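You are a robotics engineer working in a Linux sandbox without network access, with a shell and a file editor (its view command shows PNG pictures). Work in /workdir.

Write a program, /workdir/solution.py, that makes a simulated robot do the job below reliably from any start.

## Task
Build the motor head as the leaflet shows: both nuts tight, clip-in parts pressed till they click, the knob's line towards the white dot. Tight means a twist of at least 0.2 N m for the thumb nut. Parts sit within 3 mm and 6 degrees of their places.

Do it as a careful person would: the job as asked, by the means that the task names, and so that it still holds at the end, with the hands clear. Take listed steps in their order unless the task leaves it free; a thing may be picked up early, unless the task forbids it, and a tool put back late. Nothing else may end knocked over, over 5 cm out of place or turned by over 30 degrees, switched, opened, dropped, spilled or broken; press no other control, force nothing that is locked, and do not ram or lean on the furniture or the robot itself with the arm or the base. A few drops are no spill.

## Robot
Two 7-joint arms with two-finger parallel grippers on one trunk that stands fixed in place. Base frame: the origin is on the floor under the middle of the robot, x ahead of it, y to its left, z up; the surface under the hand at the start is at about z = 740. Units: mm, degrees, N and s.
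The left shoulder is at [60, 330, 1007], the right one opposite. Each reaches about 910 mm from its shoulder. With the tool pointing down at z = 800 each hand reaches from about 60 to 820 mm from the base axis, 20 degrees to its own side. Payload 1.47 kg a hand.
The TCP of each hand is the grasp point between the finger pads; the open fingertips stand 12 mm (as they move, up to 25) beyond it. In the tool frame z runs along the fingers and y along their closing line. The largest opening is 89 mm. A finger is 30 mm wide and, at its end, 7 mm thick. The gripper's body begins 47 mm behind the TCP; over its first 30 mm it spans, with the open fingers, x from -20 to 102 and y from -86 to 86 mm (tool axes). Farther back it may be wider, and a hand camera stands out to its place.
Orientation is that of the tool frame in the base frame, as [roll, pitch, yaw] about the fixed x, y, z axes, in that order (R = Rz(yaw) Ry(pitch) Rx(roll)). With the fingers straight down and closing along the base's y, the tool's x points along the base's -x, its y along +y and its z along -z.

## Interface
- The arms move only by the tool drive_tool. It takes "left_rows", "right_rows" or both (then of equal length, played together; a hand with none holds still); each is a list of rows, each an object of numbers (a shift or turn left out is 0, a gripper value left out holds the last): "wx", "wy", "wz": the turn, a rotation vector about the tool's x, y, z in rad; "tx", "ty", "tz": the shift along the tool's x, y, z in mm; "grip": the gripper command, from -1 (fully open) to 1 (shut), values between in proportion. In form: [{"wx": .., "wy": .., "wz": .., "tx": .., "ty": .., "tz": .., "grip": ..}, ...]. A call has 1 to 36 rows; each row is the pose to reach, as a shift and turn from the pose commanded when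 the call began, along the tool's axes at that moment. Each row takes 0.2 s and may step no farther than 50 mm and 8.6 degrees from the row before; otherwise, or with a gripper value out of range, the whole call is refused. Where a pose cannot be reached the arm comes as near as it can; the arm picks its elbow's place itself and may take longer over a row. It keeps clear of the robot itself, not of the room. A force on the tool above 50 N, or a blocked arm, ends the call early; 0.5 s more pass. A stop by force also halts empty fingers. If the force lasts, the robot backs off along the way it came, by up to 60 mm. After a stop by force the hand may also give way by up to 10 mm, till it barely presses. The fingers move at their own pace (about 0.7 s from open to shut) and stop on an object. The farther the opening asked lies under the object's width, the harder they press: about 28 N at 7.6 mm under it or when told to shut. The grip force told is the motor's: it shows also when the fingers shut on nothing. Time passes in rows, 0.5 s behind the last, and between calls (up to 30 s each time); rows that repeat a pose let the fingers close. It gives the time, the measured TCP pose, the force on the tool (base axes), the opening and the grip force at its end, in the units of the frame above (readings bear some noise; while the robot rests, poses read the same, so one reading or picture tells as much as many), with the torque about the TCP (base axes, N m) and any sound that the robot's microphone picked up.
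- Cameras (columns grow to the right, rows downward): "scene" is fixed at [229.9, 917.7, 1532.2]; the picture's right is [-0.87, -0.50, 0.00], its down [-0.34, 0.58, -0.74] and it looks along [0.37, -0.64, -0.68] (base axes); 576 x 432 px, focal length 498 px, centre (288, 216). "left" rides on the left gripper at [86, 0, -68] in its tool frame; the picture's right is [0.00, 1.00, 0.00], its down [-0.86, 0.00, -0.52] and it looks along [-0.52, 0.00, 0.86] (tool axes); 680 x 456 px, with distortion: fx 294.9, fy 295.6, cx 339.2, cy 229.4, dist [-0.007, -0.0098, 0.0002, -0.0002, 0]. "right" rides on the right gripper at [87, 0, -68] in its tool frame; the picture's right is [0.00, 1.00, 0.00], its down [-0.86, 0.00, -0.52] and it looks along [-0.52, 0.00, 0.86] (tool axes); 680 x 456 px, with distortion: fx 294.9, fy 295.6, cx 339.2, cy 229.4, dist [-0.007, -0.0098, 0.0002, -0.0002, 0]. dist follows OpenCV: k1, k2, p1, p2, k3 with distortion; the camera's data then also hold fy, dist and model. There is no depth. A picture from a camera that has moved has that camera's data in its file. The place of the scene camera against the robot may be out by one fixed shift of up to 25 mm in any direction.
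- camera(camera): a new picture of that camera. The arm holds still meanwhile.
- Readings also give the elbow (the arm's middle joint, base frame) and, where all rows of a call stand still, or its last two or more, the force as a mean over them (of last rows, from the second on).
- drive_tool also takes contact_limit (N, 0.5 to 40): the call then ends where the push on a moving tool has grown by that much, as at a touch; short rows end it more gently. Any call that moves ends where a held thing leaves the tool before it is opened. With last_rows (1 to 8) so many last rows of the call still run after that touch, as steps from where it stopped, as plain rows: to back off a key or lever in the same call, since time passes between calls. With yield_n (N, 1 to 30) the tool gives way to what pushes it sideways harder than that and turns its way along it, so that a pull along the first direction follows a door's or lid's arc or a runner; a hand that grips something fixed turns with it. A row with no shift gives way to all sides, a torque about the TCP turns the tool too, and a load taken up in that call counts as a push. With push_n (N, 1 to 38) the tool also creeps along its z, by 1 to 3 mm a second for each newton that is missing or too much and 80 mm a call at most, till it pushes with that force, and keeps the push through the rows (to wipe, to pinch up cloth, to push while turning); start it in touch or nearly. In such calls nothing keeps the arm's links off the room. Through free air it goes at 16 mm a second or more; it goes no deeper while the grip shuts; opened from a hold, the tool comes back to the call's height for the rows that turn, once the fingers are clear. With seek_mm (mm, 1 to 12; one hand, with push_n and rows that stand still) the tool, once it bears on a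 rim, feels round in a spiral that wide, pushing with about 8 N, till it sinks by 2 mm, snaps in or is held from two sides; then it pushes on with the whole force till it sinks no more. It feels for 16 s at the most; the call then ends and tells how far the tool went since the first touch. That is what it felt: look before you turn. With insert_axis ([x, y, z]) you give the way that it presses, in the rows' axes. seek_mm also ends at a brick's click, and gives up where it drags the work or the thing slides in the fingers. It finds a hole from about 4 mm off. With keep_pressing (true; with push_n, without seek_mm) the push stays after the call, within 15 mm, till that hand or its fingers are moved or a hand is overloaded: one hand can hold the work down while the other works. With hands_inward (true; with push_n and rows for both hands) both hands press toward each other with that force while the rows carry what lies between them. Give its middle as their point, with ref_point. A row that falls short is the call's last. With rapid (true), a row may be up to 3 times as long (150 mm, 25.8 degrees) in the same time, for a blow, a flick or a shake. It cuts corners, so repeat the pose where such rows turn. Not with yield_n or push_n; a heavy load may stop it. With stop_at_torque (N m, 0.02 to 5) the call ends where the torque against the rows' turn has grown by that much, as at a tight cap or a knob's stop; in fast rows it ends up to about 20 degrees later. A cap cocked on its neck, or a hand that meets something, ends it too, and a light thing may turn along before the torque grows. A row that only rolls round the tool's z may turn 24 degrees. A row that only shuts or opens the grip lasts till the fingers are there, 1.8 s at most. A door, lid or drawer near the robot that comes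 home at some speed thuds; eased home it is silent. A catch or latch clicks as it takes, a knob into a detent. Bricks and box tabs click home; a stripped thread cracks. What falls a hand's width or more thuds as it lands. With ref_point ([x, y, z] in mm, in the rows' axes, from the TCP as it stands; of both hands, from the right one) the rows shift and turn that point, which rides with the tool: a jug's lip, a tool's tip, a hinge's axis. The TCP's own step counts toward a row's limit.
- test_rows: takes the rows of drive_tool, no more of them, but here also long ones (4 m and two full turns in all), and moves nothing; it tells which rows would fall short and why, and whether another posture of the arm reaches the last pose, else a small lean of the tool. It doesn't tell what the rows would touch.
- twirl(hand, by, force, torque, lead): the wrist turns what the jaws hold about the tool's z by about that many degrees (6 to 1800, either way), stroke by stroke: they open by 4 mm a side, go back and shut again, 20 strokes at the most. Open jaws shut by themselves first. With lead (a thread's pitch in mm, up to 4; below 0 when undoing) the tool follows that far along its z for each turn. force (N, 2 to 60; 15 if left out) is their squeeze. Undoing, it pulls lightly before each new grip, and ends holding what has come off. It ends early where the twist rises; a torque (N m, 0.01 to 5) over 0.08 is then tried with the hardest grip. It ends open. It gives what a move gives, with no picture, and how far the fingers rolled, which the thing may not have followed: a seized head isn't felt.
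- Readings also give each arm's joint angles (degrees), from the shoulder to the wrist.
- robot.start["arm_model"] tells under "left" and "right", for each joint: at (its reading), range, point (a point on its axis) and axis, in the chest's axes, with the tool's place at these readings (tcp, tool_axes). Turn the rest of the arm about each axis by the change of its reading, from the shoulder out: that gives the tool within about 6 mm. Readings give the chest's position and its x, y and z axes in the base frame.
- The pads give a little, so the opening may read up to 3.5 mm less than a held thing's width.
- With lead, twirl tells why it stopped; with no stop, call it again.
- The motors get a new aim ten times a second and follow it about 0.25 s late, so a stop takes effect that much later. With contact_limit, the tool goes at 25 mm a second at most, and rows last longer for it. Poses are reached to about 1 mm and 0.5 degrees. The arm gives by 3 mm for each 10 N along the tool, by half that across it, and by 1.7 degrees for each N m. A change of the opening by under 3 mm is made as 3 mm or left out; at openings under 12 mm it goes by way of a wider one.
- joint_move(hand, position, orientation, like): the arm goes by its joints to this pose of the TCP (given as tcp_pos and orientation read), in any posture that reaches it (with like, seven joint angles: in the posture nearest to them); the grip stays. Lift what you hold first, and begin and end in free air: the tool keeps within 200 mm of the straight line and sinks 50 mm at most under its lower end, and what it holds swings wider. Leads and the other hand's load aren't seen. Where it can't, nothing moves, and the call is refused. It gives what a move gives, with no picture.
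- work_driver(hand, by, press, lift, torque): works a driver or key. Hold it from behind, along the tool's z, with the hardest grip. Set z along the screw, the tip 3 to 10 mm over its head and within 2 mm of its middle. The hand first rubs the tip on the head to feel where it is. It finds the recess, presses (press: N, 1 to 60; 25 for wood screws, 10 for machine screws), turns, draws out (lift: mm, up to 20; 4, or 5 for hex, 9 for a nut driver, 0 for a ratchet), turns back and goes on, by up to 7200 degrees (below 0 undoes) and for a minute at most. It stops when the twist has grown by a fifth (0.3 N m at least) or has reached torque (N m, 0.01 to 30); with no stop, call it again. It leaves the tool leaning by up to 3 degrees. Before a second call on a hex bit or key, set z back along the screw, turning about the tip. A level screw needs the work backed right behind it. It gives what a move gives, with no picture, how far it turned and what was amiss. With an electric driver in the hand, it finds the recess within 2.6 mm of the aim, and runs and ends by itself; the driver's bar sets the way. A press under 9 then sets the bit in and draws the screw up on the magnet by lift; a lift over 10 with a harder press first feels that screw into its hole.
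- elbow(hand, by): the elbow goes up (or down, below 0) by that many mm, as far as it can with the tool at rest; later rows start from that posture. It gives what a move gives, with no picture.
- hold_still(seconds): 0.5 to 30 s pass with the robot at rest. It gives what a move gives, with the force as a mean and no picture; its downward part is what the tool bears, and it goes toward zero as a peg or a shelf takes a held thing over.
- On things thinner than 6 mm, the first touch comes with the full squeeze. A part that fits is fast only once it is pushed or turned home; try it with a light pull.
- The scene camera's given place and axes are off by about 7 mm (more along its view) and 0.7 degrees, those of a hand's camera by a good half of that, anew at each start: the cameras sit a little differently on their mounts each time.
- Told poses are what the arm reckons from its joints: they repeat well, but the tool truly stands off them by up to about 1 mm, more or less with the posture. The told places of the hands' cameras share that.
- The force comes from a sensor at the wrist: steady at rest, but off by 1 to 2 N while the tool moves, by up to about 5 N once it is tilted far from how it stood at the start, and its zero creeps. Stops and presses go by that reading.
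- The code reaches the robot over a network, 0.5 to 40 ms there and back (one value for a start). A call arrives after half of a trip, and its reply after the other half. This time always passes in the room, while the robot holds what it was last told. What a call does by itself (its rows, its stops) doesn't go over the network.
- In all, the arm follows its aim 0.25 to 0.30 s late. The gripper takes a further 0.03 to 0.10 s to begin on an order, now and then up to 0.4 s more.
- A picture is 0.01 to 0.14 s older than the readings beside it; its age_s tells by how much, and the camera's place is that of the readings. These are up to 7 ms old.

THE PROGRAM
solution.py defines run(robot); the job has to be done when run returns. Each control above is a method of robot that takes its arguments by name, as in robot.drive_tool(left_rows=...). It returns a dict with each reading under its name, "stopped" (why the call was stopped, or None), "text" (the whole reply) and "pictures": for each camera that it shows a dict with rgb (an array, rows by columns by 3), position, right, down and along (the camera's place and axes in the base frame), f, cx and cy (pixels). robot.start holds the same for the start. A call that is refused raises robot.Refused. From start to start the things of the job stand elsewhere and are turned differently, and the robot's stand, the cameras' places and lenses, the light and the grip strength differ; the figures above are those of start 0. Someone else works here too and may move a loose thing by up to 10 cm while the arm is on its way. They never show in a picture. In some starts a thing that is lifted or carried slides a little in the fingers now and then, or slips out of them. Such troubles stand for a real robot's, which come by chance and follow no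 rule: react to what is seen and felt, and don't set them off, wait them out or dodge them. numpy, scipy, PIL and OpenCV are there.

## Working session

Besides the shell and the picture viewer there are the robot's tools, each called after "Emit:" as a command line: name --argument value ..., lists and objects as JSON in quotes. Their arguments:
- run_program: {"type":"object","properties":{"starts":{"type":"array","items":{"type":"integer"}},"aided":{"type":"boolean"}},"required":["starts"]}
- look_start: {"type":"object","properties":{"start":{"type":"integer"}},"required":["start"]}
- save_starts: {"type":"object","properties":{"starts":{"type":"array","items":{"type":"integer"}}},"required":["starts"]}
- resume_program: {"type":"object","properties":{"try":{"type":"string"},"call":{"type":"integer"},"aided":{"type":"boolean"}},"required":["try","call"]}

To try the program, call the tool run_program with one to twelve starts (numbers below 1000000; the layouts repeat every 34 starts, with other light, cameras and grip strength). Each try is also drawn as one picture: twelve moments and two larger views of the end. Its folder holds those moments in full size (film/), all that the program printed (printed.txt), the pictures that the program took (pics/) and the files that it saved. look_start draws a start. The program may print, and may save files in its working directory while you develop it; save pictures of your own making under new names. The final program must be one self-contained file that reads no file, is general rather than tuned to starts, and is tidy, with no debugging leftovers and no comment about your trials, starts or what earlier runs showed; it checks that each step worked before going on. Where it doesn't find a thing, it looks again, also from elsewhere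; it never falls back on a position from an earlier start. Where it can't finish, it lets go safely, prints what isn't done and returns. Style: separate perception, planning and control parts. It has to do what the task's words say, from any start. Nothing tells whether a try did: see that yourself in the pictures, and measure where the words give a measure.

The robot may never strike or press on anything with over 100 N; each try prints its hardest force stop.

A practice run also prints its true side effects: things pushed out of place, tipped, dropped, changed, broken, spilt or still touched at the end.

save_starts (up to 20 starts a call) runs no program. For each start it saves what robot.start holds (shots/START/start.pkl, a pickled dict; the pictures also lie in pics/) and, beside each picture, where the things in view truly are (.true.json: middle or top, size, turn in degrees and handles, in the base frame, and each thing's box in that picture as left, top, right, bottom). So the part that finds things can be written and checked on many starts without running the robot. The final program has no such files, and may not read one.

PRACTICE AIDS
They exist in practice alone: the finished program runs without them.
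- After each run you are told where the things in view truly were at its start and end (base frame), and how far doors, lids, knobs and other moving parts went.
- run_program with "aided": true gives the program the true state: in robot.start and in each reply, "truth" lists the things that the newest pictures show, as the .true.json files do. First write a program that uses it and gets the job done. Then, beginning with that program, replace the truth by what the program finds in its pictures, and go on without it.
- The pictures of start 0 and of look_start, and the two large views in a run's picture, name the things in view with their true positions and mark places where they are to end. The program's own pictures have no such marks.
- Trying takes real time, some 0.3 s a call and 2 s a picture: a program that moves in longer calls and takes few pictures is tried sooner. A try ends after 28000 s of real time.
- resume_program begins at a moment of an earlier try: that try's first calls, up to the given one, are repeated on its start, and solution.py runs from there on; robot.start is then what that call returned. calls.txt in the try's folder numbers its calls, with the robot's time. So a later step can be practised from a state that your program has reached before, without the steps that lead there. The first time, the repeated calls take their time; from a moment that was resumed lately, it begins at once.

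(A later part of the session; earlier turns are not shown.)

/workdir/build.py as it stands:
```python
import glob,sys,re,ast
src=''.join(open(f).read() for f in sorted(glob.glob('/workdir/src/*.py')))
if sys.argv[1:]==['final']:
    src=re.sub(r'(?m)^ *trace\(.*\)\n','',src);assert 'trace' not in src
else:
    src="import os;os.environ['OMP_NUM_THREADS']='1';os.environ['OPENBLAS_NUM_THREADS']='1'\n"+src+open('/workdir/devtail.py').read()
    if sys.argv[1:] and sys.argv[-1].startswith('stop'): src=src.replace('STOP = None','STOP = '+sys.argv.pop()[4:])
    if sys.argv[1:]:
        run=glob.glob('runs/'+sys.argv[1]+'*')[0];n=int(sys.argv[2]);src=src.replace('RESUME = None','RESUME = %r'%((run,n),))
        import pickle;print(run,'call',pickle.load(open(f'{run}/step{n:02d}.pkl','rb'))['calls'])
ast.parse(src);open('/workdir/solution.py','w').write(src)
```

```bash
cd /workdir && cat src/20_catalogue.py
```

```text
# ======================================================================================
# Catalogue: what the things look like, how they may lie, where they are held and where they belong
# ======================================================================================

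ORANGE, RED, YELLOW, GREEN, BLUE, NAVY, WHITE, GREY, SLATE, BLACK, TABLE, ANY, PRINT = range(13)
MIRROR = TABLE

TABLE_TOP, TABLE_WIDTH = 740.0, 1350.0
OPEN = 88.8
FINGER_GAP = 5.0  # between an open finger and a part
CLIP = dict(clips=True, push=45.0)

UPRIGHT, UPSIDE_DOWN = np.eye(4), turn(X, 180)
ON_X_SIDE, ON_Y_SIDE = turn(Y, 90), turn(X, 90)


@dataclass(eq=False)
class Grip:
    """A place to hold a part: the pads close along an axis of the part, on a patch of its faces."""
    axis: np.ndarray
    width: float
    centre: tuple = None
    patch: tuple = None      # the patch's size across and along the part's z; a line on a round face
    penalty: float = 0.0
    headings: int = 1        # in how many directions about the part's z the same grip can be taken
    steepest: float = 180.0  # how far the tool may lean from the part's z
    way_out: float = 0.0     # how far the hand backs out before it rises, since a finger may lie under the part

    @property
    def openings(self):
        """Of the fingers as they hold the part, and as they come and go."""
        return self.width, min(self.width + 2 * FINGER_GAP, OPEN)


@dataclass(eq=False)
class Kind:
    """One kind of thing. Its frame has z along the way it is put in, and the origin at its foot."""
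    name: str
    shape: Shape
    colour: int
    order: int = 1           # how often it looks the same in one turn about z; 0 if it is round
    rests: tuple = (UPRIGHT,)
    rare_rests: tuple = ()
    reversible: bool = False  # whether it looks the same upside down
    grips: tuple = ()
    entry: float = 0.0       # its way from the mouth of its place down to its seat
    lead_in: float = 3.5     # how much of that way it has to go till it can't catch on anything
    squeeze: float = OPEN    # how far under its width the jaws are told to shut
    touch: float = 4.0       # the force with which its place is felt for
    stride: float = 1.0      # the scale of the steps by which its place is felt for
    push: float = 0.0        # the most force with which the fingertips press it home; 0 if it is set down by hand
    push_point: tuple = (0, 0)
    push_opening: int = 0    # of the fingers as they press
    clips: bool = False
    tight: bool = False      # whether it needs a push all the way in; upside down it drops in and doesn't click

    def resting(self, rest):
        """The pose in which it lies so on the table, with its middle over the origin."""
        centred = rest @ shift(*-self.shape.centre)
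        return shift(z=TABLE_TOP - moved(centred, self.shape.hull)[:, 2].min()) @ centred

    def is_resting(self, place):
        """Whether a pose is one of the usual ways to lie on the table."""
        ways = (rest @ symmetry for rest in self.rests for symmetry in self.symmetries(24))
        return any(dot(way[2, :3], place[2, :3]) > 0.99 for way in ways)

    def symmetries(self, steps=12):
        """The turns that leave it looking the same."""
        count = self.order or steps
        return [turn(Z, 360 * k / count) for k in range(count)]

    def reversal(self):
        """The turn that makes its two ends change places."""
        return shift(z=self.shape.high[2]) @ UPSIDE_DOWN


@dataclass(eq=False)
class Thing:
    kind: Kind
    pose: np.ndarray

    @property
    def centre(self):
        return moved(self.pose, self.kind.shape.centre)


def clearance(points, things, limit=30.0):
    """How far points are from the nearest of some things, up to a limit; below 0 inside one."""
    flat = points.reshape(-1, 3)
    nearest = np.full(len(flat), limit)
    low, high = flat.min(0) - limit, flat.max(0) + limit
    for thing in things:
        shape, centre = thing.kind.shape, thing.centre
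        if (centre + shape.radius > low).all() and (centre - shape.radius < high).all():
            local = moved(inverse(thing.pose), flat)
            near = (np.abs(local - shape.centre) < shape.high - shape.centre + limit).all(1)
            if near.any():
                nearest[near] = np.minimum(nearest[near], shape.clearance(local[near]))
    return nearest.reshape(points.shape[:-1])


def mirrored(make):
    return [make(1), make(-1)]


def mark(size, z, colour, at=(0, 0), **options):
    return Solid(size, (z, z), colour, at, **options)


DECK_FLOOR, WELL_FLOOR, COVER_TOP = 8.0, 12.0, 132.0

DECK = Kind("deck", Shape([
    Solid(241, (0, DECK_FLOOR), BLACK, edges=False),
    Solid(247, (7, 16), ORANGE, hole=241),
    Solid(139, (DECK_FLOOR, 30), BLACK, hole=133),
    Solid(133, (DECK_FLOOR, WELL_FLOOR), BLACK, edges=False),
    Solid(55.5, (WELL_FLOOR, 14.5), BLACK, hole=49.6),
    *mirrored(lambda s: Solid((29.4, 63.6), (DECK_FLOOR, 26), BLACK, (86 * s, 0), hole=(23.3, 57.6))),
    Solid((67.5, 23.3), (DECK_FLOOR, 18), BLACK, (0, -86), hole=(61.5, 17.5)),
    Solid((71.4, 27.3), (DECK_FLOOR, 26), BLACK, (0, 87), hole=(65.3, 21.3)),
    Solid(31, (DECK_FLOOR, 22), WHITE, (-62, -62), hole=24),
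    Solid((29.4, 29.4), (DECK_FLOOR, 18), WHITE, (62, -62), hole=(23.2, 23.2)),
    *mirrored(lambda s: Solid((36, 34), (0, 15), BLACK, (142 * s, 0), bevel=2)),
    *mirrored(lambda s: mark(11, 15, BLACK, (144 * s, 0))),
    *mirrored(lambda s: Solid(14, (DECK_FLOOR, 138), BLACK, (61 * s, 61))),
    *mirrored(lambda s: Solid(6, (138, 156), ANY, (61 * s, 61))),
], 4), BLACK)

COVER = Kind("cover", Shape([
    Solid(232, (0, 6), BLACK, edges=False),
    Solid(237, (6, 18), ORANGE),
    *[Solid(229 - 5.5 * k, (18 + 28 * k, 46 + 28 * k), BLACK, edges=False) for k in range(4)],
    Solid(210, (COVER_TOP - 2, COVER_TOP), BLACK),
    Solid(52, (COVER_TOP, 148.5), BLACK, hole=44),
    Solid(5.7, (COVER_TOP, 143), ANY, (44, -58)),
    mark((33, 40), COVER_TOP, ORANGE, (-42, -60), hole=(24, 31)),
    mark(5.4, COVER_TOP, WHITE, (44, -35)),
    mark(10.5, COVER_TOP, BLACK, (0, -78)),
    *mirrored(lambda s: mark(7.8, COVER_TOP, BLACK, (61 * s, 61))),
    *mirrored(lambda s: mark((15, 24), COVER_TOP, BLACK, (70 * s, 0))),
], 4), BLACK, grips=(Grip(Y, 52, (0, 0, 140.5), (0, 16), headings=24, steepest=30),), entry=18, lead_in=16.3)

RACK = Kind("rack", Shape([
    Solid((200, 40), (0, 22), SLATE, bevel=1.5),
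    Solid((226, 30), (0, 3), ANY, edges=False),
    *[mark(size, 22, BLACK, (x, 0)) for size, x in ((11, -84), (11, -27), (10.2, 25), ((23.3, 30.4), 77))],
]), SLATE)

LEAFLET = Kind("leaflet", Shape([Solid((420, 301), (-3, 0), PRINT)], 10), WHITE, rests=(turn(X, 60),))

LEAFLET_FOOT = Kind("leaflet's foot", Shape([Solid((430, 200), (0, 3), PRINT, (0, 92))], 20), WHITE)
FOOT_UNDER_LEAFLET = shift(y=-150.5) @ turn(X, -60)

POST = Kind("cord post", Shape([
    Solid(9.4, (0, 13), ORANGE, bevel=1), Solid(15.7, (13, 39), ORANGE), Solid(25, (39, 45), ORANGE, bevel=2),
], 2), ORANGE, order=0, rests=(turn(Y, 80),), rare_rests=(UPSIDE_DOWN, turn(Y, 105)),
    grips=(Grip(Y, 25, (0, 0, 42), (0, 5)), Grip(Z, 45, (0, 0, 22.5), (6, 6), 6), Grip(Y, 15.7, (0, 0, 22), (0, 16), 12)),
    entry=13, **CLIP)

BOARD = Kind("speed board", Shape([
    Solid((60, 16), (0, 10.5), BLACK, bevel=1), Solid((68, 2), (10.5, 56), GREEN, (0, 3)),
    Solid((26, 10), (20, 50), ANY, (15, -3)), Solid((19, 7), (41, 51), YELLOW, (-18, -1.5)),
]), GREEN, rests=(UPRIGHT, ON_Y_SIDE), rare_rests=(turn(X, -95),),
    grips=(Grip(X, 68, (0, 3, 34), (2, 44)), Grip(Z, 56, (0, 3, 28), (2, 56), 6), Grip(X, 60, (0, -3, 5.2), (9, 9), 12)),
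    entry=10, push_point=(0, 3), **CLIP)

CAPACITOR = Kind("capacitor", Shape([
    Solid(22, (0, 46), NAVY, bevel=1), mark(19, 46, WHITE),
], 2), NAVY, order=0, rests=(UPRIGHT, ON_X_SIDE), rare_rests=(UPSIDE_DOWN,),
    grips=(Grip(Y, 22, (0, 0, 23), (0, 44)), Grip(Z, 46, (0, 0, 23), (14, 14), 3)), entry=14, tight=True, **CLIP)

RELAY = Kind("relay", Shape([
    Solid((22, 22), (0, 30), YELLOW, bevel=1.5),
], 2), YELLOW, order=4, rests=(UPRIGHT, ON_X_SIDE), reversible=True,
    grips=(Grip(Y, 22, (0, 0, 15), (19, 27)), Grip(Z, 30, (0, 0, 15), (19, 19), 3)), entry=10, tight=True, **CLIP)

SILENCER = Kind("silencer", Shape([
    Solid((22, 56), (0, 66), GREY, bevel=2),
]), GREY, order=2, rare_rests=(ON_X_SIDE, ON_Y_SIDE), reversible=True,
    grips=(Grip(X, 22, (0, 0, 33), (52, 62)), Grip(Y, 56, (0, 0, 33), (18, 62), 4)), entry=18,
    squeeze=6, push=6)

FILTER = Kind("exhaust filter", Shape([
    Solid((64, 20), (0, 60), GREEN, hole=None, bevel=1),
    Solid((52, 20.6), (6, 52), ANY, edges=False),
]), GREEN, order=2, rare_rests=(ON_X_SIDE, ON_Y_SIDE),
    grips=(Grip(Y, 20, (0, 0, 30), (60, 58)), Grip(X, 64, (0, 0, 30), (18, 58), 4)), entry=18,
    push=30)

GASKET = Kind("gasket", Shape([
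    Solid(92, (0, 10), RED, hole=59, bevel=1),
]), RED, order=0, reversible=True, grips=(Grip(Y, 20.6, (0, 35.7, 5), (24, 9)),), entry=8, squeeze=6)

MOTOR = Kind("motor", Shape([
    Solid(129.4, (0, 39), MIRROR), Solid(122.2, (39, 44.5), GREY),
    Solid((80, 44), (44.5, 78), SLATE, edges=False), Solid((62, 60), (44.5, 78), SLATE, edges=False),
    Solid(56, (78, 88), ANY, edges=False), Solid((118, 14), (78, 90), ANY, edges=False),
    Solid((95.5, 27), (88, 98), BLACK, bevel=1), *mirrored(lambda s: Solid(9, (98, 100), WHITE, (37 * s, 0))),
    Solid(29.6, (98, 112.5), ANY, bevel=0.8), mark(27, 112.5, WHITE, edges=False),
], 2.5), SLATE, order=2, grips=(Grip(Y, 60, (0, 0, 61), (30, 30), steepest=45),), entry=12, push=10)

MOUNT = Kind("motor mount", Shape([
    Solid(42, (0, 15), BLUE, hole=30.5, bevel=1),
], 2), BLUE, order=0, rare_rests=(ON_X_SIDE,), reversible=True,
    grips=(Grip(Y, 42, (0, 0, 7.5), (0, 14)),), entry=12, squeeze=0.5, touch=1.6, stride=0.7, push=20, push_opening=26)

NUT = Kind("thumb nut", Shape([
    Solid(13.7, (0, 7), ANY), Solid(27, (7, 18), WHITE, bevel=1), mark(6, 18, BLACK),
], 2), WHITE, order=0, rare_rests=(UPSIDE_DOWN, ON_X_SIDE),
    grips=(Grip(Y, 27, (0, 0, 12.5), (0, 10)),), entry=16, push=3)

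LAMP = Kind("pilot lens", Shape([
    Solid(8.6, (0, 11.7), BLACK, bevel=1), Solid(14, (11.7, 17), GREEN), Solid(14, (13, 22.3), GREEN, bevel=2.5),
], 1.5), GREEN, order=0, rests=(ON_X_SIDE,), rare_rests=(UPSIDE_DOWN,),
    grips=(Grip(Y, 14, (0, 0, 16), (0, 8)), Grip(Z, 22.3, (0, 0, 11.2), (6, 6), 6)), entry=11.7, **CLIP)

ROCKER = Kind("rocker", Shape([
    Solid((21.5, 28.7), (0, 16.8), BLACK), Solid((26, 33), (16.8, 19), BLACK), Solid((18, 25), (19, 25), RED, bevel=1),
], 2), RED, order=2, rests=(UPRIGHT, turn(Y, 82), turn(X, 82)), rare_rests=(UPSIDE_DOWN,),
    grips=(Grip(X, 26, (0, 0, 18), (33, 2)), Grip(Y, 33, (0, 0, 18), (26, 2)), Grip(X, 18, (0, 0, 22), (23, 5), 2)),
    entry=14.5, **CLIP)

KNOB = Kind("knob", Shape([
    Solid(29, (0, 17.8), GREY, bevel=1.5), mark((3, 13), 17.8, WHITE, (0, 7)),
], 1.5), GREY, rare_rests=(UPSIDE_DOWN, ON_X_SIDE),
    grips=(Grip(Y, 29.7, (0, 0, 9), (0, 15), headings=24),), entry=10, **CLIP)

PAD = Kind("air filter pad", Shape([
    Solid(41, (0, 15), YELLOW, bevel=1.5),
], 2), YELLOW, order=0, rare_rests=(ON_X_SIDE,), reversible=True,
    grips=(Grip(Y, 41, (0, 0, 7.5), (0, 13)),), entry=16.5, squeeze=5, push=6)

CAP = Kind("vent cap", Shape([
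    Solid(59, (0, 15), ORANGE, hole=52, bevel=2), Solid(53, (10.5, 15), ORANGE, edges=False),
    mark(6, 15, BLACK), mark(42, 15, ANY, hole=30, edges=False),
], 2.5), ORANGE, order=0, rare_rests=(UPSIDE_DOWN, ON_X_SIDE),
    grips=(Grip(Y, 59, (0, 0, 7.5), (0, 13)),), entry=10, **CLIP)

HANDLE = Kind("handle", Shape([
    Solid((160, 26), (49.5, 63.5), ORANGE, bevel=3),
    *mirrored(lambda s: Solid((20, 26), (8.6, 49.5), ORANGE, (70 * s, 0), bevel=2)),
    *mirrored(lambda s: Solid((13.4, 22), (0, 8.6), ORANGE, (70 * s, 0), bevel=1)),
]), ORANGE, order=2, rests=(UPRIGHT, ON_Y_SIDE), rare_rests=(UPSIDE_DOWN,),
    grips=(Grip(Y, 26, (0, 0, 56.5), (60, 9)), Grip(X, 20, (70, 0, 28), (22, 38), 10, way_out=50)), entry=8.6, **CLIP)

# Everything on the table. Of things alike in colour the larger come first, so that no small one is seen in a large one.
LANDMARKS = (LEAFLET, COVER, DECK, RACK, GASKET, HANDLE, FILTER, MOTOR)
SMALL_PARTS = (BOARD, SILENCER, SILENCER, CAP, PAD, MOUNT, RELAY, CAPACITOR, POST, POST, NUT, NUT, KNOB, ROCKER, LAMP)

# Places in the rack in which a part stands upright.
NESTS = ((POST, RACK, shift(-84, 0, 9)), (POST, RACK, shift(-27, 0, 9)),
         (LAMP, RACK, shift(25, 0, 10.3)), (ROCKER, RACK, shift(77, 0, 5.2)))

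# The leaflet's steps in their order: the part, what it goes onto, and its seat in that thing's frame.
STEPS = (
    (POST, DECK, shift(-144, 0, 2)), (POST, DECK, shift(144, 0, 2)),
    (BOARD, DECK, shift(0, -86, DECK_FLOOR)),
    (CAPACITOR, DECK, shift(-62, -62, DECK_FLOOR)), (RELAY, DECK, shift(62, -62, DECK_FLOOR)),
    (SILENCER, DECK, shift(-86, 0, DECK_FLOOR)), (SILENCER, DECK, shift(86, 0, DECK_FLOOR)),
    (FILTER, DECK, shift(0, 87, DECK_FLOOR)),
    (GASKET, DECK, shift(0, 0, WELL_FLOOR)),
    (MOTOR, DECK, shift(0, 0, WELL_FLOOR + 6)),
    (MOUNT, MOTOR, shift(0, 0, 98.5)),
    (COVER, DECK, shift(0, 0, DECK_FLOOR)),
    (NUT, COVER, shift(-61, 61, COVER_TOP)), (NUT, COVER, shift(61, 61, COVER_TOP)),
    (LAMP, COVER, shift(0, -78, COVER_TOP - 11.7)), (ROCKER, COVER, shift(-42, -60, COVER_TOP - 15)),
    (KNOB, COVER, shift(44, -58, COVER_TOP + 0.2)),
    (PAD, COVER, shift(0, 0, COVER_TOP)),
    (CAP, COVER, shift(0, 0, COVER_TOP + 6)),
    (HANDLE, COVER, shift(0, 0, COVER_TOP - 8)),
)


def fingertip(opening):
    """How far the fingertips stand beyond the TCP."""
    return np.sqrt(55.0 ** 2 - (opening / 2 - 9) ** 2) - 30.04


@functools.lru_cache(maxsize=None)
def hand_kind(opening):
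    """The gripper, its camera and the wrist in the tool frame."""
    tip, side = fingertip(opening), opening / 2

    def finger(s):
        return [Solid((31, 7), (tip - 42, tip), BLACK, (0, s * (side + 3.5))),
                Solid((17, 12), (tip - 42, tip - 7), BLACK, (0, s * (side + 6)), edges=False),
                Solid((28, 22), (tip - 58, tip - 34), BLACK, (0, s * (side + 8)), edges=False),
                Solid((28, side + 42), (tip - 85, tip - 52), BLACK, (0, s * (side + 42) / 2), edges=False)]
    return Kind("hand", Shape([
        *finger(1), *finger(-1),
        Solid((56, 100), (-80, -46), BLACK, edges=False), Solid((78, 100), (-150, -80), BLACK, edges=False),
        Solid((34, 38), (-132, -83), BLACK, (-46, 0), edges=False),
        Solid((46, 46), (-105, -60), BLACK, (90, 0), edges=False),
        Solid((70, 30), (-165, -105), BLACK, (65, 0), edges=False),
        Solid(96, (-290, -150), ANY, edges=False),
    ], 6), BLACK)


def fingertip_kind():
    """The ends of the open fingers, by which a hand's camera finds out how it sits."""
    tip, side = 11.45, OPEN / 2
    return Kind("fingertips", Shape([solid for s in (1, -1) for solid in (
        Solid((30.9, 5), (tip - 9, tip), BLACK, (0.6, s * (side + 4.5))),
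        Solid((29.1, 2), (tip - 9, tip - 0.9), BLACK, (0.6, s * (side + 1))),
        Solid((30.9, 7), (tip - 39, tip - 9), BLACK, (0.6, s * (side + 3.5)), edges=False))], 1), BLACK)
```

```bash
cd /workdir && ./py build.py && cat t_kin.py | head -60; mkdir -p /tmp/k && nohup ./py t_kin.py $(seq 68 101) > /tmp/k/a.txt 2>&1 &
```

```text
"""offline run of the whole job against a kinematic stand-in; args: starts (start = layout + 34*k; k>1 adds mishaps)"""
from dev import *
import dev
dev.ATTEMPTS=6
def simulate(st):
    rng=np.random.default_rng(st);W=load(34+st%34,False);wild=st>=102;notes=[];t0=time.time();count=collections.Counter()
    def jog(t,s,a):
        p=twisted(t.pose,np.r_[rng.normal(0,s,2),0,0,0,np.radians(rng.normal(0,a))],t.centre);W.place(t,p)
    if st>=68:
        for t in W.loose():
            if t.centre[2]<756 or t.kind not in (POST,LAMP,ROCKER): jog(t,.7,1)
    def scatter(t,near,far,tumble):
        for k in range(300):
            a=rng.uniform(0,6.3);c=near[:2]+rng.uniform(.2,1)*(far+k)*np.array([np.cos(a),np.sin(a)])
            rests=t.kind.rests*2+t.kind.rare_rests
            p=shift(*c)@turn(Z,rng.uniform(0,360))@t.kind.resting(rests[rng.integers(len(rests))]) if tumble else shift(*(c-t.centre[:2]))@t.pose
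            pts=moved(p,t.kind.shape.points)
            if W.table.inset(pts).min()>0 and clearance(pts,W.others(t),5).min()>1: t.pose=p;return
    class Fake(Arm):
        def __init__(s,hand):
            s.hand,s.world,s.part,s.w,s.clicks=hand,W,None,88.8,0
            s.q=posture_for(hand,parking_pose(hand),relief_without(W));s.aim=s.errand=s.tool
        tool=property(lambda s:forward(s.hand,s.q)[0]);joints=property(lambda s:s.q);width=property(lambda s:s.w)
        def grip(s,o): s.w=o
        def swing(s,tool,joints,splits=3): s.q=joints;s.aim=tool;count['swing']+=1
        def follow(s,way,step,**o):
            for g in way:
                _,J,_,_=postures(s.hand,g[None],1);J=J[((J>JOINT_RANGE[:,0])&(J<JOINT_RANGE[:,1])).all(1)]
                if not len(J): raise Setback('UNREACHABLE')
                s.q=J[np.abs(J-s.q).sum(1).argmin()];s.aim=g
        def look(s): return None
        def arrive(s,a): s.aim=a
        def take(s,part,grip,tool,squeeze): s.w=grip.width;s.part,s.part_in_hand=part,inverse(tool)@part.pose
    class J(Job):
        def __init__(s):
            s.world=W;s.arms={h:Fake(h) for h in HANDS};s.arm,s.transfer=s.arms['left'],None
            s.doubts,s.bad_spots,s.dragged,s.stirred=collections.Counter(),[],np.zeros(3),True
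        def watch(s,t,v): return 0
        def check_hold(s,v): pass
        def check_seat(s,*a): pass
        def carry_out(s,tr):
            count['moves']+=1;count[tr.part.kind.name]+=1
            if wild and rng.random()<.06 and tr.part.kind.is_resting(tr.part.pose):
                scatter(tr.part,tr.part.centre,100,False);raise Setback('(moved)',tr.part.centre)
            return Job.carry_out(s,tr)
        def slide(s,d): Job.slide(s,d);jog(d.thing,1,2);count["slide "+d.thing.kind.name]+=6*(d.thing.kind is not DECK)
        def insert(s,base,seat):
            arm=s.arm;tool=s.line_up(base,seat)
            if wild and rng.random()<.12 and arm.part.kind not in (COVER,MOTOR):
                p=arm.part;arm.part=None;scatter(p,(s.transfer.take if rng.random()<.5 else tool)[:3,3],60,True);raise Setback('(dropped)',p.centre)
            if wild and rng.random()<.06: raise Setback('(slid)')
            gap=release_gap(arm.relief(),tool,s.transfer.grip,arm.part.kind)
            if gap is None: raise Setback('badly')
            arm.move(shift(z=gap)@tool)
        def press_home(s,part,seat):
            s.arms['left'].clicks=1
            for a in s.arms.values(): a.feel=lambda g,l,a=a:a.move(shift(z=6)@g) or True;a.press=lambda *x:0
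            try: Job.press_home(s,part,seat)
            finally:
                for a in s.arms.values(): del a.feel
```

Emit:
run_program --starts '[40,41,43,46,48,49]' --aided true

```text
start 40: the program ran to its end; ended at 2234 s after 1010 calls; force stops 0; side effects: none; picture: runs/032_start40/film.png
truly, at the start (base frame, mm): head deck middle [638.0, 222.0, 818.0], turned -91.0 degrees; motor gasket middle [849.0, -140.0, 745.0], turned 79.0 degrees; built motor middle [692.0, -63.0, 796.0], turned -87.0 degrees; motor mount middle [683.0, -238.0, 747.0], turned -11.0 degrees; exhaust filter middle [562.0, -142.0, 770.0], turned -109.0 degrees; head cover middle [673.0, 591.0, 814.0], turned -171.0 degrees; air filter pad middle [446.0, 376.0, 747.0], turned 163.0 degrees; silencer block middle [524.0, -265.0, 773.0], turned 28.0 degrees; silencer block middle [496.0, -177.0, 773.0], turned -85.0 degrees; cord post middle [395.0, 244.0, 749.0], turned 80.0 degrees; cord post middle [552.0, -19.0, 749.0], turned 141.0 degrees; speed board middle [414.0, 27.0, 748.0], turned -70.0 degrees; round capacitor middle [502.0, -117.0, 751.0], turned 27.0 degrees; square relay middle [479.0, -28.0, 751.0], turned -99.0 degrees; thumb nut middle [419.0, 512.0, 749.0], turned 175.0 degrees; thumb nut middle [391.0, 182.0, 749.0], turned 33.0 degrees
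truly, at the end (base frame, mm): head deck middle [638.0, 222.0, 818.0], turned -91.0 degrees; head cover middle [638.0, 223.0, 822.0], turned -92.0 degrees; cord post middle [641.0, 366.0, 765.0], turned -106.0 degrees; cord post middle [634.0, 78.0, 765.0], turned -167.0 degrees; thumb nut middle [697.0, 160.0, 889.0], turned -24.0 degrees; thumb nut middle [700.0, 282.0, 889.0], turned 112.0 degrees; red rocker middle [579.0, 266.0, 878.0], turned -91.0 degrees; pilot lens middle [560.0, 225.0, 880.0], turned -151.0 degrees; speed knob middle [579.0, 180.0, 889.0], turned -93.0 degrees; air grille middle [638.0, 223.0, 894.0], turned 134.0 degrees; clip-in handle middle [638.0, 223.0, 904.0], turned 89.0 degrees
Setback: the relay is upside down.
Setback: the motor mount slipped out of the fingers.
left 0

start 41: the program ran to its end; ended at 2012 s after 900 calls; force stops 0; side effects: none; picture: runs/032_start41/film.png
truly, at the start (base frame, mm): head deck middle [627.0, 300.0, 818.0], turned -86.0 degrees; motor gasket middle [705.0, -120.0, 745.0], turned -90.0 degrees; built motor middle [689.0, 23.0, 796.0], turned -85.0 degrees; motor mount middle [748.0, -237.0, 747.0], turned 143.0 degrees; exhaust filter middle [604.0, -125.0, 770.0], turned 17.0 degrees; head cover middle [660.0, 685.0, 814.0], turned 95.0 degrees; air filter pad middle [440.0, 798.0, 747.0], turned -83.0 degrees; silencer block middle [513.0, -173.0, 773.0], turned 158.0 degrees; silencer block middle [518.0, -58.0, 773.0], turned -158.0 degrees; cord post middle [430.0, 364.0, 772.0], turned -90.0 degrees; cord post middle [469.0, 306.0, 749.0], turned -76.0 degrees; speed board middle [464.0, 100.0, 768.0], turned -99.0 degrees; round capacitor middle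 [839.0, -198.0, 751.0], turned 78.0 degrees; square relay middle [463.0, -18.0, 751.0], turned 10.0 degrees; thumb nut middle [409.0, 503.0, 749.0], turned 175.0 degrees; thumb nut middle [532.0, 60.0, 749.0], turned 178.0 degrees
truly, at the end (base frame, mm): head deck middle [627.0, 300.0, 818.0], turned -86.0 degrees; head cover middle [627.0, 299.0, 822.0], turned -86.0 degrees; cord post middle [617.0, 443.0, 765.0], turned -71.0 degrees; cord post middle [636.0, 156.0, 765.0], turned -130.0 degrees; thumb nut middle [684.0, 364.0, 889.0], turned 60.0 degrees; thumb nut middle [692.0, 243.0, 889.0], turned -22.0 degrees; red rocker middle [564.0, 336.0, 878.0], turned 94.0 degrees; pilot lens middle [549.0, 293.0, 880.0], turned 64.0 degrees; speed knob middle [572.0, 251.0, 889.0], turned -85.0 degrees; air grille middle [627.0, 299.0, 894.0], turned -133.0 degrees; clip-in handle middle [627.0, 299.0, 904.0], turned 94.0 degrees
left 0

start 43: the program ran to its end; ended at 2215 s after 995 calls; force stops 0; side effects: none; picture: runs/032_start43/film.png
truly, at the start (base frame, mm): head deck middle [616.0, 291.0, 818.0], turned -86.0 degrees; motor gasket middle [882.0, -132.0, 745.0], turned -10.0 degrees; built motor middle [697.0, 22.0, 796.0], turned -84.0 degrees; motor mount middle [719.0, -100.0, 747.0], turned -104.0 degrees; exhaust filter middle [589.0, -34.0, 770.0], turned -105.0 degrees; head cover middle [702.0, 730.0, 814.0], turned -173.0 degrees; air filter pad middle [411.0, 545.0, 747.0], turned -101.0 degrees; silencer block middle [416.0, -183.0, 773.0], turned -33.0 degrees; silencer block middle [488.0, -217.0, 773.0], turned 27.0 degrees; cord post middle [388.0, 215.0, 749.0], turned 102.0 degrees; cord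 post middle [437.0, 113.0, 749.0], turned 27.0 degrees; speed board middle [722.0, -194.0, 748.0], turned -86.0 degrees; round capacitor middle [533.0, 82.0, 751.0], turned 19.0 degrees; square relay middle [500.0, -45.0, 751.0], turned -86.0 degrees; thumb nut middle [475.0, 536.0, 749.0], turned -149.0 degrees; thumb nut middle [400.0, 431.0, 749.0], turned -36.0 degrees
truly, at the end (base frame, mm): head deck middle [616.0, 291.0, 818.0], turned -86.0 degrees; head cover middle [616.0, 291.0, 822.0], turned -86.0 degrees; cord post middle [607.0, 435.0, 765.0], turned 108.0 degrees; cord post middle [626.0, 147.0, 765.0], turned -91.0 degrees; thumb nut middle [673.0, 356.0, 889.0], turned -148.0 degrees; thumb nut middle [681.0, 234.0, 889.0], turned 53.0 degrees; red rocker middle [553.0, 329.0, 878.0], turned 94.0 degrees; pilot lens middle [538.0, 286.0, 880.0], turned -133.0 degrees; speed knob middle [561.0, 243.0, 889.0], turned -86.0 degrees; air grille middle [616.0, 291.0, 894.0], turned -132.0 degrees; clip-in handle middle [616.0, 291.0, 904.0], turned -86.0 degrees
Setback: the cord post slipped out of the fingers.
Setback: the hand met something on its way to the pilot lens.
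left 0

start 46: the program ran to its end; ended at 2150 s after 955 calls; force stops 0; side effects: none; picture: runs/032_start46/film.png
truly, at the start (base frame, mm): head deck middle [606.0, 180.0, 818.0], turned -90.0 degrees; motor gasket middle [834.0, -228.0, 745.0], turned 36.0 degrees; built motor middle [681.0, -100.0, 796.0], turned -89.0 degrees; motor mount middle [573.0, -222.0, 747.0], turned 35.0 degrees; exhaust filter middle [704.0, -238.0, 770.0], turned 137.0 degrees; head cover middle [700.0, 608.0, 814.0], turned -165.0 degrees; air filter pad middle [492.0, 451.0, 747.0], turned -107.0 degrees; silencer block middle [552.0, -123.0, 773.0], turned -2.0 degrees; silencer block middle [407.0, 12.0, 773.0], turned -151.0 degrees; cord post middle [571.0, -31.0, 749.0], turned -70.0 degrees; cord post middle [430.0, 207.0, 772.0], turned -90.0 degrees; speed board middle [675.0, -324.0, 748.0], turned 80.0 degrees; round capacitor middle [376.0, -196.0, 751.0], turned 163.0 degrees; square relay middle [461.0, -78.0, 751.0], turned -119.0 degrees; thumb nut middle [535.0, 384.0, 749.0], turned 19.0 degrees; thumb nut middle [514.0, -16.0, 749.0], turned -105.0 degrees
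truly, at the end (base frame, mm): head deck middle [606.0, 180.0, 818.0], turned -90.0 degrees; head cover middle [606.0, 180.0, 822.0], turned -90.0 degrees; air filter pad middle [605.0, 181.0, 887.0], turned -100.0 degrees; cord post middle [606.0, 36.0, 765.0], turned 149.0 degrees; thumb nut middle [667.0, 241.0, 889.0], turned 26.0 degrees; thumb nut middle [667.0, 119.0, 889.0], turned 35.0 degrees; red rocker middle [546.0, 222.0, 878.0], turned 90.0 degrees; pilot lens middle [528.0, 180.0, 880.0], turned -127.0 degrees; speed knob middle [548.0, 136.0, 889.0], turned -91.0 degrees; air grille middle [606.0, 180.0, 894.0], turned 50.0 degrees; clip-in handle middle [606.0, 180.0, 904.0], turned 90.0 degrees
Setback: the capacitor is upside down.
Setback: the relay isn't where it was.
left 0

start 48: the program ran to its end; ended at 2516 s after 1138 calls; force stops 0; side effects: none; picture: runs/032_start48/film.png
truly, at the start (base frame, mm): head deck middle [667.0, 240.0, 818.0], turned -91.0 degrees; motor gasket middle [783.0, -191.0, 745.0], turned 12.0 degrees; built motor middle [748.0, -35.0, 796.0], turned -86.0 degrees; motor mount middle [545.0, -262.0, 747.0], turned 63.0 degrees; exhaust filter middle [616.0, -160.0, 770.0], turned 121.0 degrees; head cover middle [768.0, 659.0, 814.0], turned -159.0 degrees; air filter pad middle [483.0, 387.0, 747.0], turned 156.0 degrees; silencer block middle [541.0, -166.0, 773.0], turned 24.0 degrees; silencer block middle [717.0, -308.0, 773.0], turned 87.0 degrees; cord post middle [435.0, 199.0, 748.0], turned 174.0 degrees; cord post middle [590.0, 17.0, 756.0], turned -7.0 degrees; speed board middle [548.0, 15.0, 748.0], turned 77.0 degrees; round capacitor middle [467.0, 60.0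, 751.0], turned -171.0 degrees; square relay middle [478.0, -193.0, 751.0], turned -122.0 degrees; thumb nut middle [477.0, 585.0, 749.0], turned 17.0 degrees; thumb nut middle [437.0, -73.0, 749.0], turned -113.0 degrees
truly, at the end (base frame, mm): head deck middle [656.0, 241.0, 818.0], turned -92.0 degrees; head cover middle [657.0, 241.0, 822.0], turned -93.0 degrees; cord post middle [662.0, 385.0, 765.0], turned 100.0 degrees; thumb nut middle [720.0, 300.0, 889.0], turned 74.0 degrees; thumb nut middle [715.0, 178.0, 889.0], turned 113.0 degrees; red rocker middle [599.0, 286.0, 878.0], turned 89.0 degrees; pilot lens middle [579.0, 245.0, 880.0], turned -138.0 degrees; speed knob middle [597.0, 200.0, 889.0], turned -93.0 degrees; air grille middle [657.0, 241.0, 894.0], turned 144.0 degrees; clip-in handle middle [657.0, 241.0, 904.0], turned 87.0 degrees
Setback: the capacitor is upside down.
Setback: the silencer slipped out of the fingers.
Setback: the motor mount isn't seated.
left 0

start 49: the program ran to its end; ended at 2372 s after 1084 calls; force stops 0; side effects: none; picture: runs/032_start49/film.png
truly, at the start (base frame, mm): head deck middle [606.0, 189.0, 818.0], turned -88.0 degrees; motor gasket middle [848.0, -142.0, 745.0], turned 90.0 degrees; built motor middle [700.0, -75.0, 796.0], turned -82.0 degrees; motor mount middle [603.0, -262.0, 747.0], turned -104.0 degrees; exhaust filter middle [420.0, -268.0, 770.0], turned -164.0 degrees; head cover middle [661.0, 542.0, 814.0], turned -96.0 degrees; air filter pad middle [464.0, 411.0, 747.0], turned -68.0 degrees; silencer block middle [546.0, -137.0, 773.0], turned 6.0 degrees; silencer block middle [747.0, -234.0, 773.0], turned -112.0 degrees; cord post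 middle [398.0, 402.0, 749.0], turned -37.0 degrees; cord post middle [389.0, 219.0, 749.0], turned -64.0 degrees; speed board middle [524.0, -275.0, 748.0], turned -65.0 degrees; round capacitor middle [670.0, -254.0, 751.0], turned -100.0 degrees; square relay middle [669.0, -328.0, 751.0], turned 37.0 degrees; thumb nut middle [423.0, 335.0, 749.0], turned -144.0 degrees; thumb nut middle [553.0, -41.0, 749.0], turned 85.0 degrees
truly, at the end (base frame, mm): head deck middle [606.0, 189.0, 818.0], turned -88.0 degrees; built motor middle [606.0, 189.0, 814.0], turned 92.0 degrees; head cover middle [606.0, 189.0, 822.0], turned -87.0 degrees; air filter pad middle [606.0, 189.0, 887.0], turned -65.0 degrees; cord post middle [600.0, 333.0, 765.0], turned 17.0 degrees; cord post middle [612.0, 45.0, 765.0], turned -88.0 degrees; thumb nut middle [665.0, 252.0, 889.0], turned 137.0 degrees; thumb nut middle [670.0, 130.0, 889.0], turned -38.0 degrees; red rocker middle [544.0, 229.0, 878.0], turned 93.0 degrees; pilot lens middle [528.0, 186.0, 880.0], turned -178.0 degrees; speed knob middle [550.0, 143.0, 889.0], turned -87.0 degrees; air grille middle [606.0, 189.0, 894.0], turned 33.0 degrees; clip-in handle middle [606.0, 189.0, 904.0], turned 93.0 degrees
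Setback: the capacitor is upside down.
Setback: the relay is upside down.
left 0
```

View /workdir/runs/032_start48/film.png

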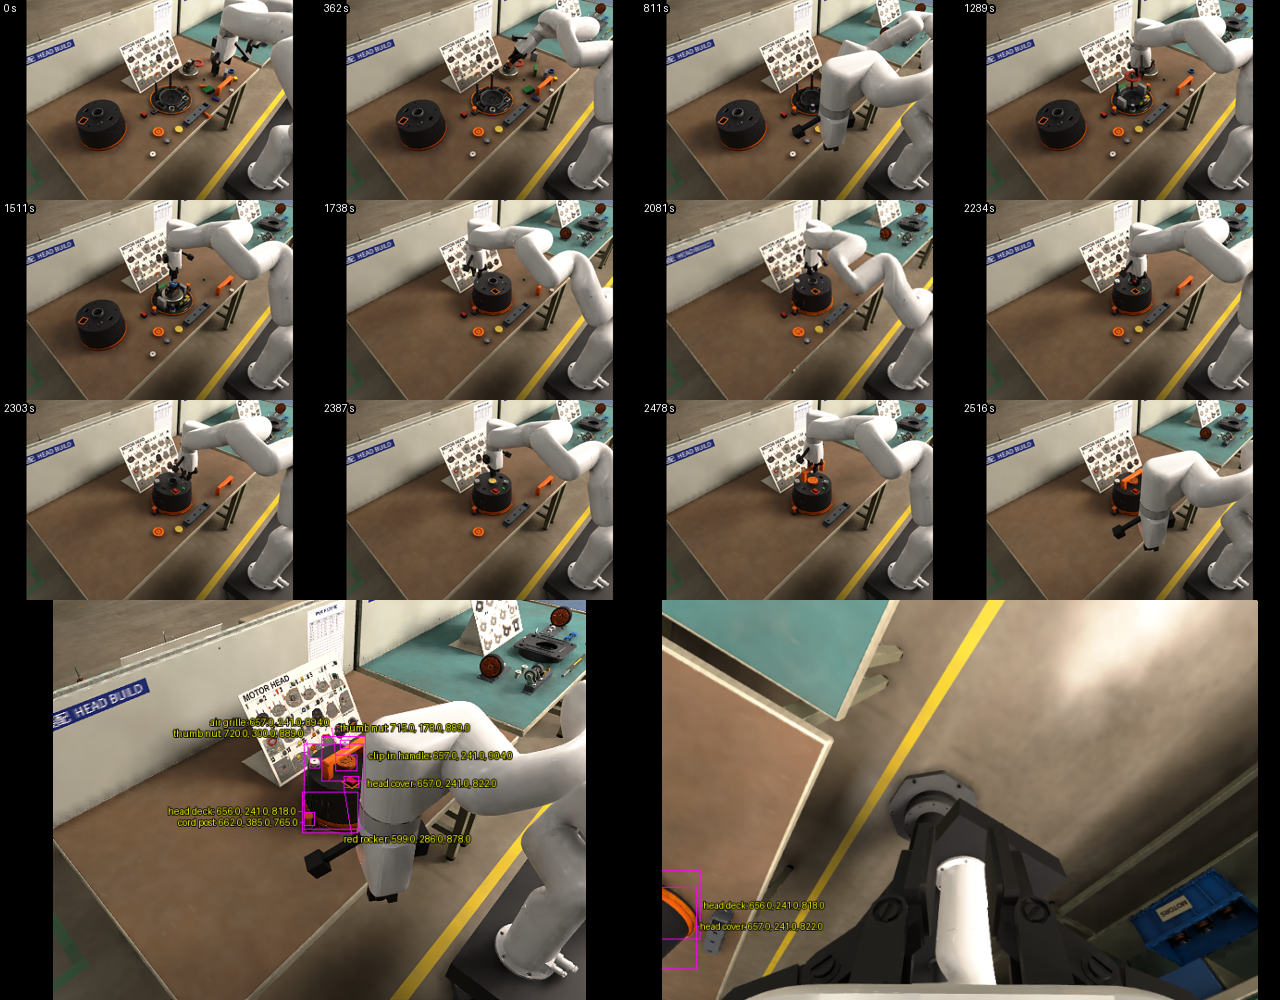

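```bash
cd /workdir; cat /tmp/k/a.txt | cut -c1-260; cat sm.py; cat lg.sh; cat devtail.py
```

```text
68 ok 72s moves 23 swings 104 {} 
"""sm.py RUN [steps]: one line per step"""
import sys,re,glob
for d in sorted(glob.glob('/workdir/runs/'+sys.argv[1]+'*')):
    print('==',d[-11:]);want=[int(a) for a in sys.argv[2:]]
    for blk in open(d+'/log.txt').read().split('STEP ')[1:]:
        L=blk.split('\n');n=int(L[0].split()[0])
        if want and n not in want: continue
        o=[]
        for l in L:
            f=lambda s:[float(x) for x in re.findall(r'-?\d+\.?\d*',s)]
            if l.startswith('TRANSFER'): o.append('T'+re.search(r'(left|right) tilt (\S+)',l)[1][0]+re.search(r'tilt (\S+)',l)[1]+('' if 'table' in l else '*'))
            elif l.startswith(' peck'): o.append('%.1f'%f(l.split(' at ')[1])[2])
            elif l.startswith(' shoved'): o.append('sh%.1f'%f(l)[-1])
            elif l.startswith(' lowered'): o.append('low%.1f'%f(l)[-1])
            elif l.startswith(' felt'): o.append('f%.1f'%f(l)[-1])
            elif l.startswith(' lies'): o.append('lies%.1f/%.1f'%tuple(f(l)[-2:]))
            elif l.startswith(' drag'): o.append('DRAG')
            elif l.startswith('SETBACK'): o.append('<'+' '.join(l.split()[2:-2][-6:])[:40]+'>')
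            elif l.startswith(' TRUE'): o.append('TRUE'+re.sub(r'\s+',' ',l[l.index('in deck')+7:l.index('model')]))
            elif l.startswith('Traceback'): o.append('CRASH')
            if 'heard' in l: o.append('('+re.search(r'heard: *([a-z ,]+)',l)[1].strip()+')')
        print(n,L[0].split(' call')[0].split()[-1],' '.join(o)[:420])
#!/bin/bash
# lg.sh RUN STEP [grep-pattern]: the log of one step
f=$(ls -d /workdir/runs/$1*|head -1)/log.txt
awk -v s="$2" '/^STEP/{on=($2==s)} on' $f | grep -E "${3:-^ ?[A-Za-z]}" | cut -c1-${W:-170}


# ---------------- dev tail ----------------
import pickle, time, os, traceback
cv2.setNumThreads(1)
np.set_printoptions(precision=2, suppress=True, linewidth=200)
_log = open('log.txt', 'a'); _n = {'calls': 0, 'img': 0, 't': 0}
KINDS = {k.name: k for k in list(globals().values()) if isinstance(k, Kind)}
def _w(*a): print(*a, file=_log, flush=True)
def _delta(a, b, frame=np.eye(4)):
    R = frame[:3, :3].T
    return 'd%s r%s' % (R @ (b.centre - a.centre), np.degrees(R @ rotation_vector(b.pose @ inverse(a.pose))))
def _img(v, things, tag):
    _n['img'] += 1; s = 1.5
    im = cv2.resize(v.image.astype(np.uint8)[..., ::-1], None, fx=s, fy=s, interpolation=cv2.INTER_CUBIC)
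    for t in things:
        f = find_edges(v, t, 1)
        if f is not None:
            for p in (v.project(f[0])[0] + .5) * s - .5: cv2.circle(im, (int(p[0] * 8), int(p[1] * 8)), 5, (255, 255, 0), -1, cv2.LINE_AA, 3)
    name = 'i%03d_%s' % (_n['img'], tag.replace(' ', '_').replace("'", ''))
    cv2.imwrite(name + '.jpg', im, [1, 88]); return name
def _state(W):
    return dict(cams={h: (c.offset, c.pivot, c.table_tone) for h, c in W.cameras.items()}, table=W.table and (W.table.low, W.table.high),
                things=[(t.kind.name, t.pose, W.seats.get(t)) for t in W.things])
def _restore(W, d):
    for h, c in d['cams'].items(): W.cameras[h].offset, W.cameras[h].pivot, W.cameras[h].table_tone = c
    W.table = Table(*d['table']); W.things = []
    for n, p, s in d['things']:
        W.things.append(Thing(KINDS[n], p))
        if s is not None: W.seats[W.things[-1]] = s
    order = [k for k, _, _ in STEPS]; W.seats = dict(sorted(W.seats.items(), key=lambda kv: order.index(kv[0].kind)))
NAMES = {'head deck': DECK, 'motor gasket': GASKET, 'built motor': MOTOR, 'motor mount': MOUNT, 'exhaust filter': FILTER, 'head cover': COVER, 'air filter pad': PAD, 'silencer block': SILENCER, 'cord post': POST, 'speed board': BOARD, 'round capacitor': CAPACITOR, 'square relay': RELAY, 'thumb nut': NUT, 'red rocker': ROCKER, 'pilot lens': LAMP, 'speed knob': KNOB, 'air grille': CAP, 'clip-in handle': HANDLE}
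def _truth(job, part, held=False):
    """logs (aided runs only) where the part and anything that differs from the model truly is"""
    if 'truth' not in job.arm.robot.start: return
    r = job.arm.robot.camera(camera='scene'); _n['calls'] += 1; W = job.world
    tr = r['truth']; tr = tr['things'] if isinstance(tr, dict) else tr
    deck = [x for x in tr if x['name'] == 'head deck']
    for x in tr:
        k = NAMES.get(x['name']); c = np.array(x.get('centre') or x.get('top'), float); ts = W.of(k) if k else []
        if not k: continue
        t = min(ts, key=lambda t: np.linalg.norm(t.centre - c), default=None)
        if held:
            if t is part: _w(' HELD', k.name, 'true-model in tool', (job.arm.tool[:3, :3].T @ (c - t.centre)).round(1), 'tilt %.0f/%.0f yaw %.1f/%.1f' % (x['tilt'], lean(t.pose), x['yaw'], heading(t.pose[:3, 0])))
        elif t is None or t is part or np.linalg.norm(t.centre - c) > 5:
            rel = turn(Z, -deck[0]['yaw'])[:3, :3] @ (c - deck[0]['centre']) + (0, 0, 78 - k.shape.centre[2]) if deck else c
            _w(' TRUE' if t is part else ' DIFF', k.name, c, 'in deck', rel.round(1), 'yaw %.1f tilt %.1f' % ((x['yaw'] - (deck[0]['yaw'] if deck else 0) + 180) % 360 - 180, x['tilt']), 'model off', t and (t.centre - c).round(1))
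class Halt(Exception): pass
def trace(tag, *a):
    if tag == 'call':
        arm, control, args, r = a; _n['calls'] += 1; _n['t'] = r.get('time', _n['t'])
        if control == 'camera':
            p = dict(r['pictures'][arm.hand]); p['rgb'] = cv2.imencode('.png', p['rgb'])[1]
            pickle.dump(dict(pic=p, hand=arm.hand, tool=arm.tool, opening=arm.opening, world=_state(arm.world), held=arm.part and arm.world.things.index(arm.part)), open('c%04d.pkl' % _n['calls'], 'wb'))
            _w('  #%d camera' % _n['calls']); return
        rows = args.get(arm.hand + '_rows'); x = ''
        if rows: x = '%dr %s' % (len(rows), ' '.join('%s=%.2f' % kv for kv in rows[-1].items() if abs(kv[1]) > .004 or kv[0] == 'grip')) + ' ' + ' '.join('%s=%s' % kv for kv in args.items() if 'rows' not in kv[0])
        if control == 'joint_move': x = 'dq%.0f' % np.abs(arm.joints - args['like']).max()
        extra = [l for l in r['text'].split('\n') if not re.match(r'(left|right)[_ ]|time|chest|truth', l) and "as much as was asked" not in l and "stops so far" not in l and l.strip()]
        _w('  #%d %.0fs %s %s %s p%s F%s w%.1f %s %s' % (_n['calls'], _n['t'], arm.hand[0], control[:5], x, arm.tool[:3, 3], arm.reading('ft_force'), arm.reading('grip_width'), 'STOP' if r['stopped'] else '', ' | '.join(extra)[:300]))
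    elif tag == 'track':
        t, f, views = a; _w(' track', t.kind.name, 'q%.1f s%.2f' % (f.quality, f.support), _delta(t, f.thing), _img(views[-1], [f.thing], t.kind.name))
    elif tag == 'hand':
        t, k, o, v = a; _w(' hand', t.kind.name, *['q%.1f s%.2f %s;' % (f.quality, f.support, _delta(t, f.thing, v.hand.pose)) for f in (k, o)], _img(v, [k.thing], 'hand'))
    elif tag == 'after':
        t, job, seat = a; _truth(job, t)
    elif tag == 'SETBACK':
        _w('SETBACK', str(a[0])[:200], 'call', _n['calls']); _truth(a[1], None)
    elif tag == 'peck':
        n, aim, tool, off, gap = a; R = turn(Z, 90 - heading(tool[:3, 1]))[:3, :3]
        _w(' peck', n, 'aim', (R @ (aim - tool)[:3, 3])[:2], 'at', R @ off, 'gap %.1f' % gap)
    elif tag == 'find':
        f = a[1]
        if f is None or f.quality < 3.2 or f.support < .55: _w(' find', a[0], f and 'q%.1f s%.2f %s' % (f.quality, f.support, f.thing.centre))
    elif tag == 'transfer':
        tr = a[0]; t = tr.part; put = tr.place @ inverse(t.pose) @ tr.take
        _w('TRANSFER', t.kind.name, t.centre, 'lean %.0f %s tilt %.0f>%.0f w%.0f%s to %s' % (lean(t.pose), tr.hand, 180 - lean(tr.take), 180 - lean(put), tr.grip.width, ' PINCH' if tr.grip.patch is None else '', tr.base.kind.name if tr.base else 'table %s' % tr.place[:3, 3]))
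    elif tag == 'gone':
        if a[2] > .15 * a[1] + 3: _w(' gone?', a[0].kind.name, a[1], a[2])
    elif tag == 'refind':
        f = a[1]; _w(' refind', a[0], f and 'q%.1f s%.2f %s lean %.0f %s' % (f.quality, f.support, f.thing.centre, lean(f.thing.pose), _img(a[2][0], [f.thing], 'refind')))
    elif tag == 'hold':
        job, f, change = a; _w(' hold', f.thing.kind.name, 'change %.2f s%.2f q%.1f dw%.1f' % (change, f.support, f.quality, job.arm.width - job.arm.held_width)); _truth(job, job.arm.part, True)
    elif tag == 'step':
        if a[0] == STOP: _w('STEP', a[0], 'stop call', _n['calls']); _truth(a[1], None); raise Halt()
        _w('STEP', a[0], STEPS[a[0]][0].name, 'call', _n['calls'], 'sim %.0f cpu %.0f' % (_n['t'], time.process_time()))
        pickle.dump(dict(_state(a[1].world), calls=_n['calls']), open('step%02d.pkl' % a[0], 'wb'))
    else: _w(' ' + tag, *[round(float(x), 2) if isinstance(x, (float, np.floating)) else x for x in a])
RESUME = None
STOP = None
def run(robot):
    job = Job(robot)
    try:
        if RESUME:
            d = pickle.load(open('/workdir/%s/step%02d.pkl' % RESUME, 'rb')); _restore(job.world, d); _n['calls'] = d['calls']
            job.arms['left'].call('hold_still', seconds=0.5); job.stirred = RESUME[1] == 0
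        left = job.build(); print('left', len(left)); _w('LEFT', len(left)); _truth(job, None)
    except Halt: pass
    except Exception: _w(traceback.format_exc()); raise
    finally: _w('END sim %.0f cpu %.0f' % (_n['t'], time.process_time()))
```

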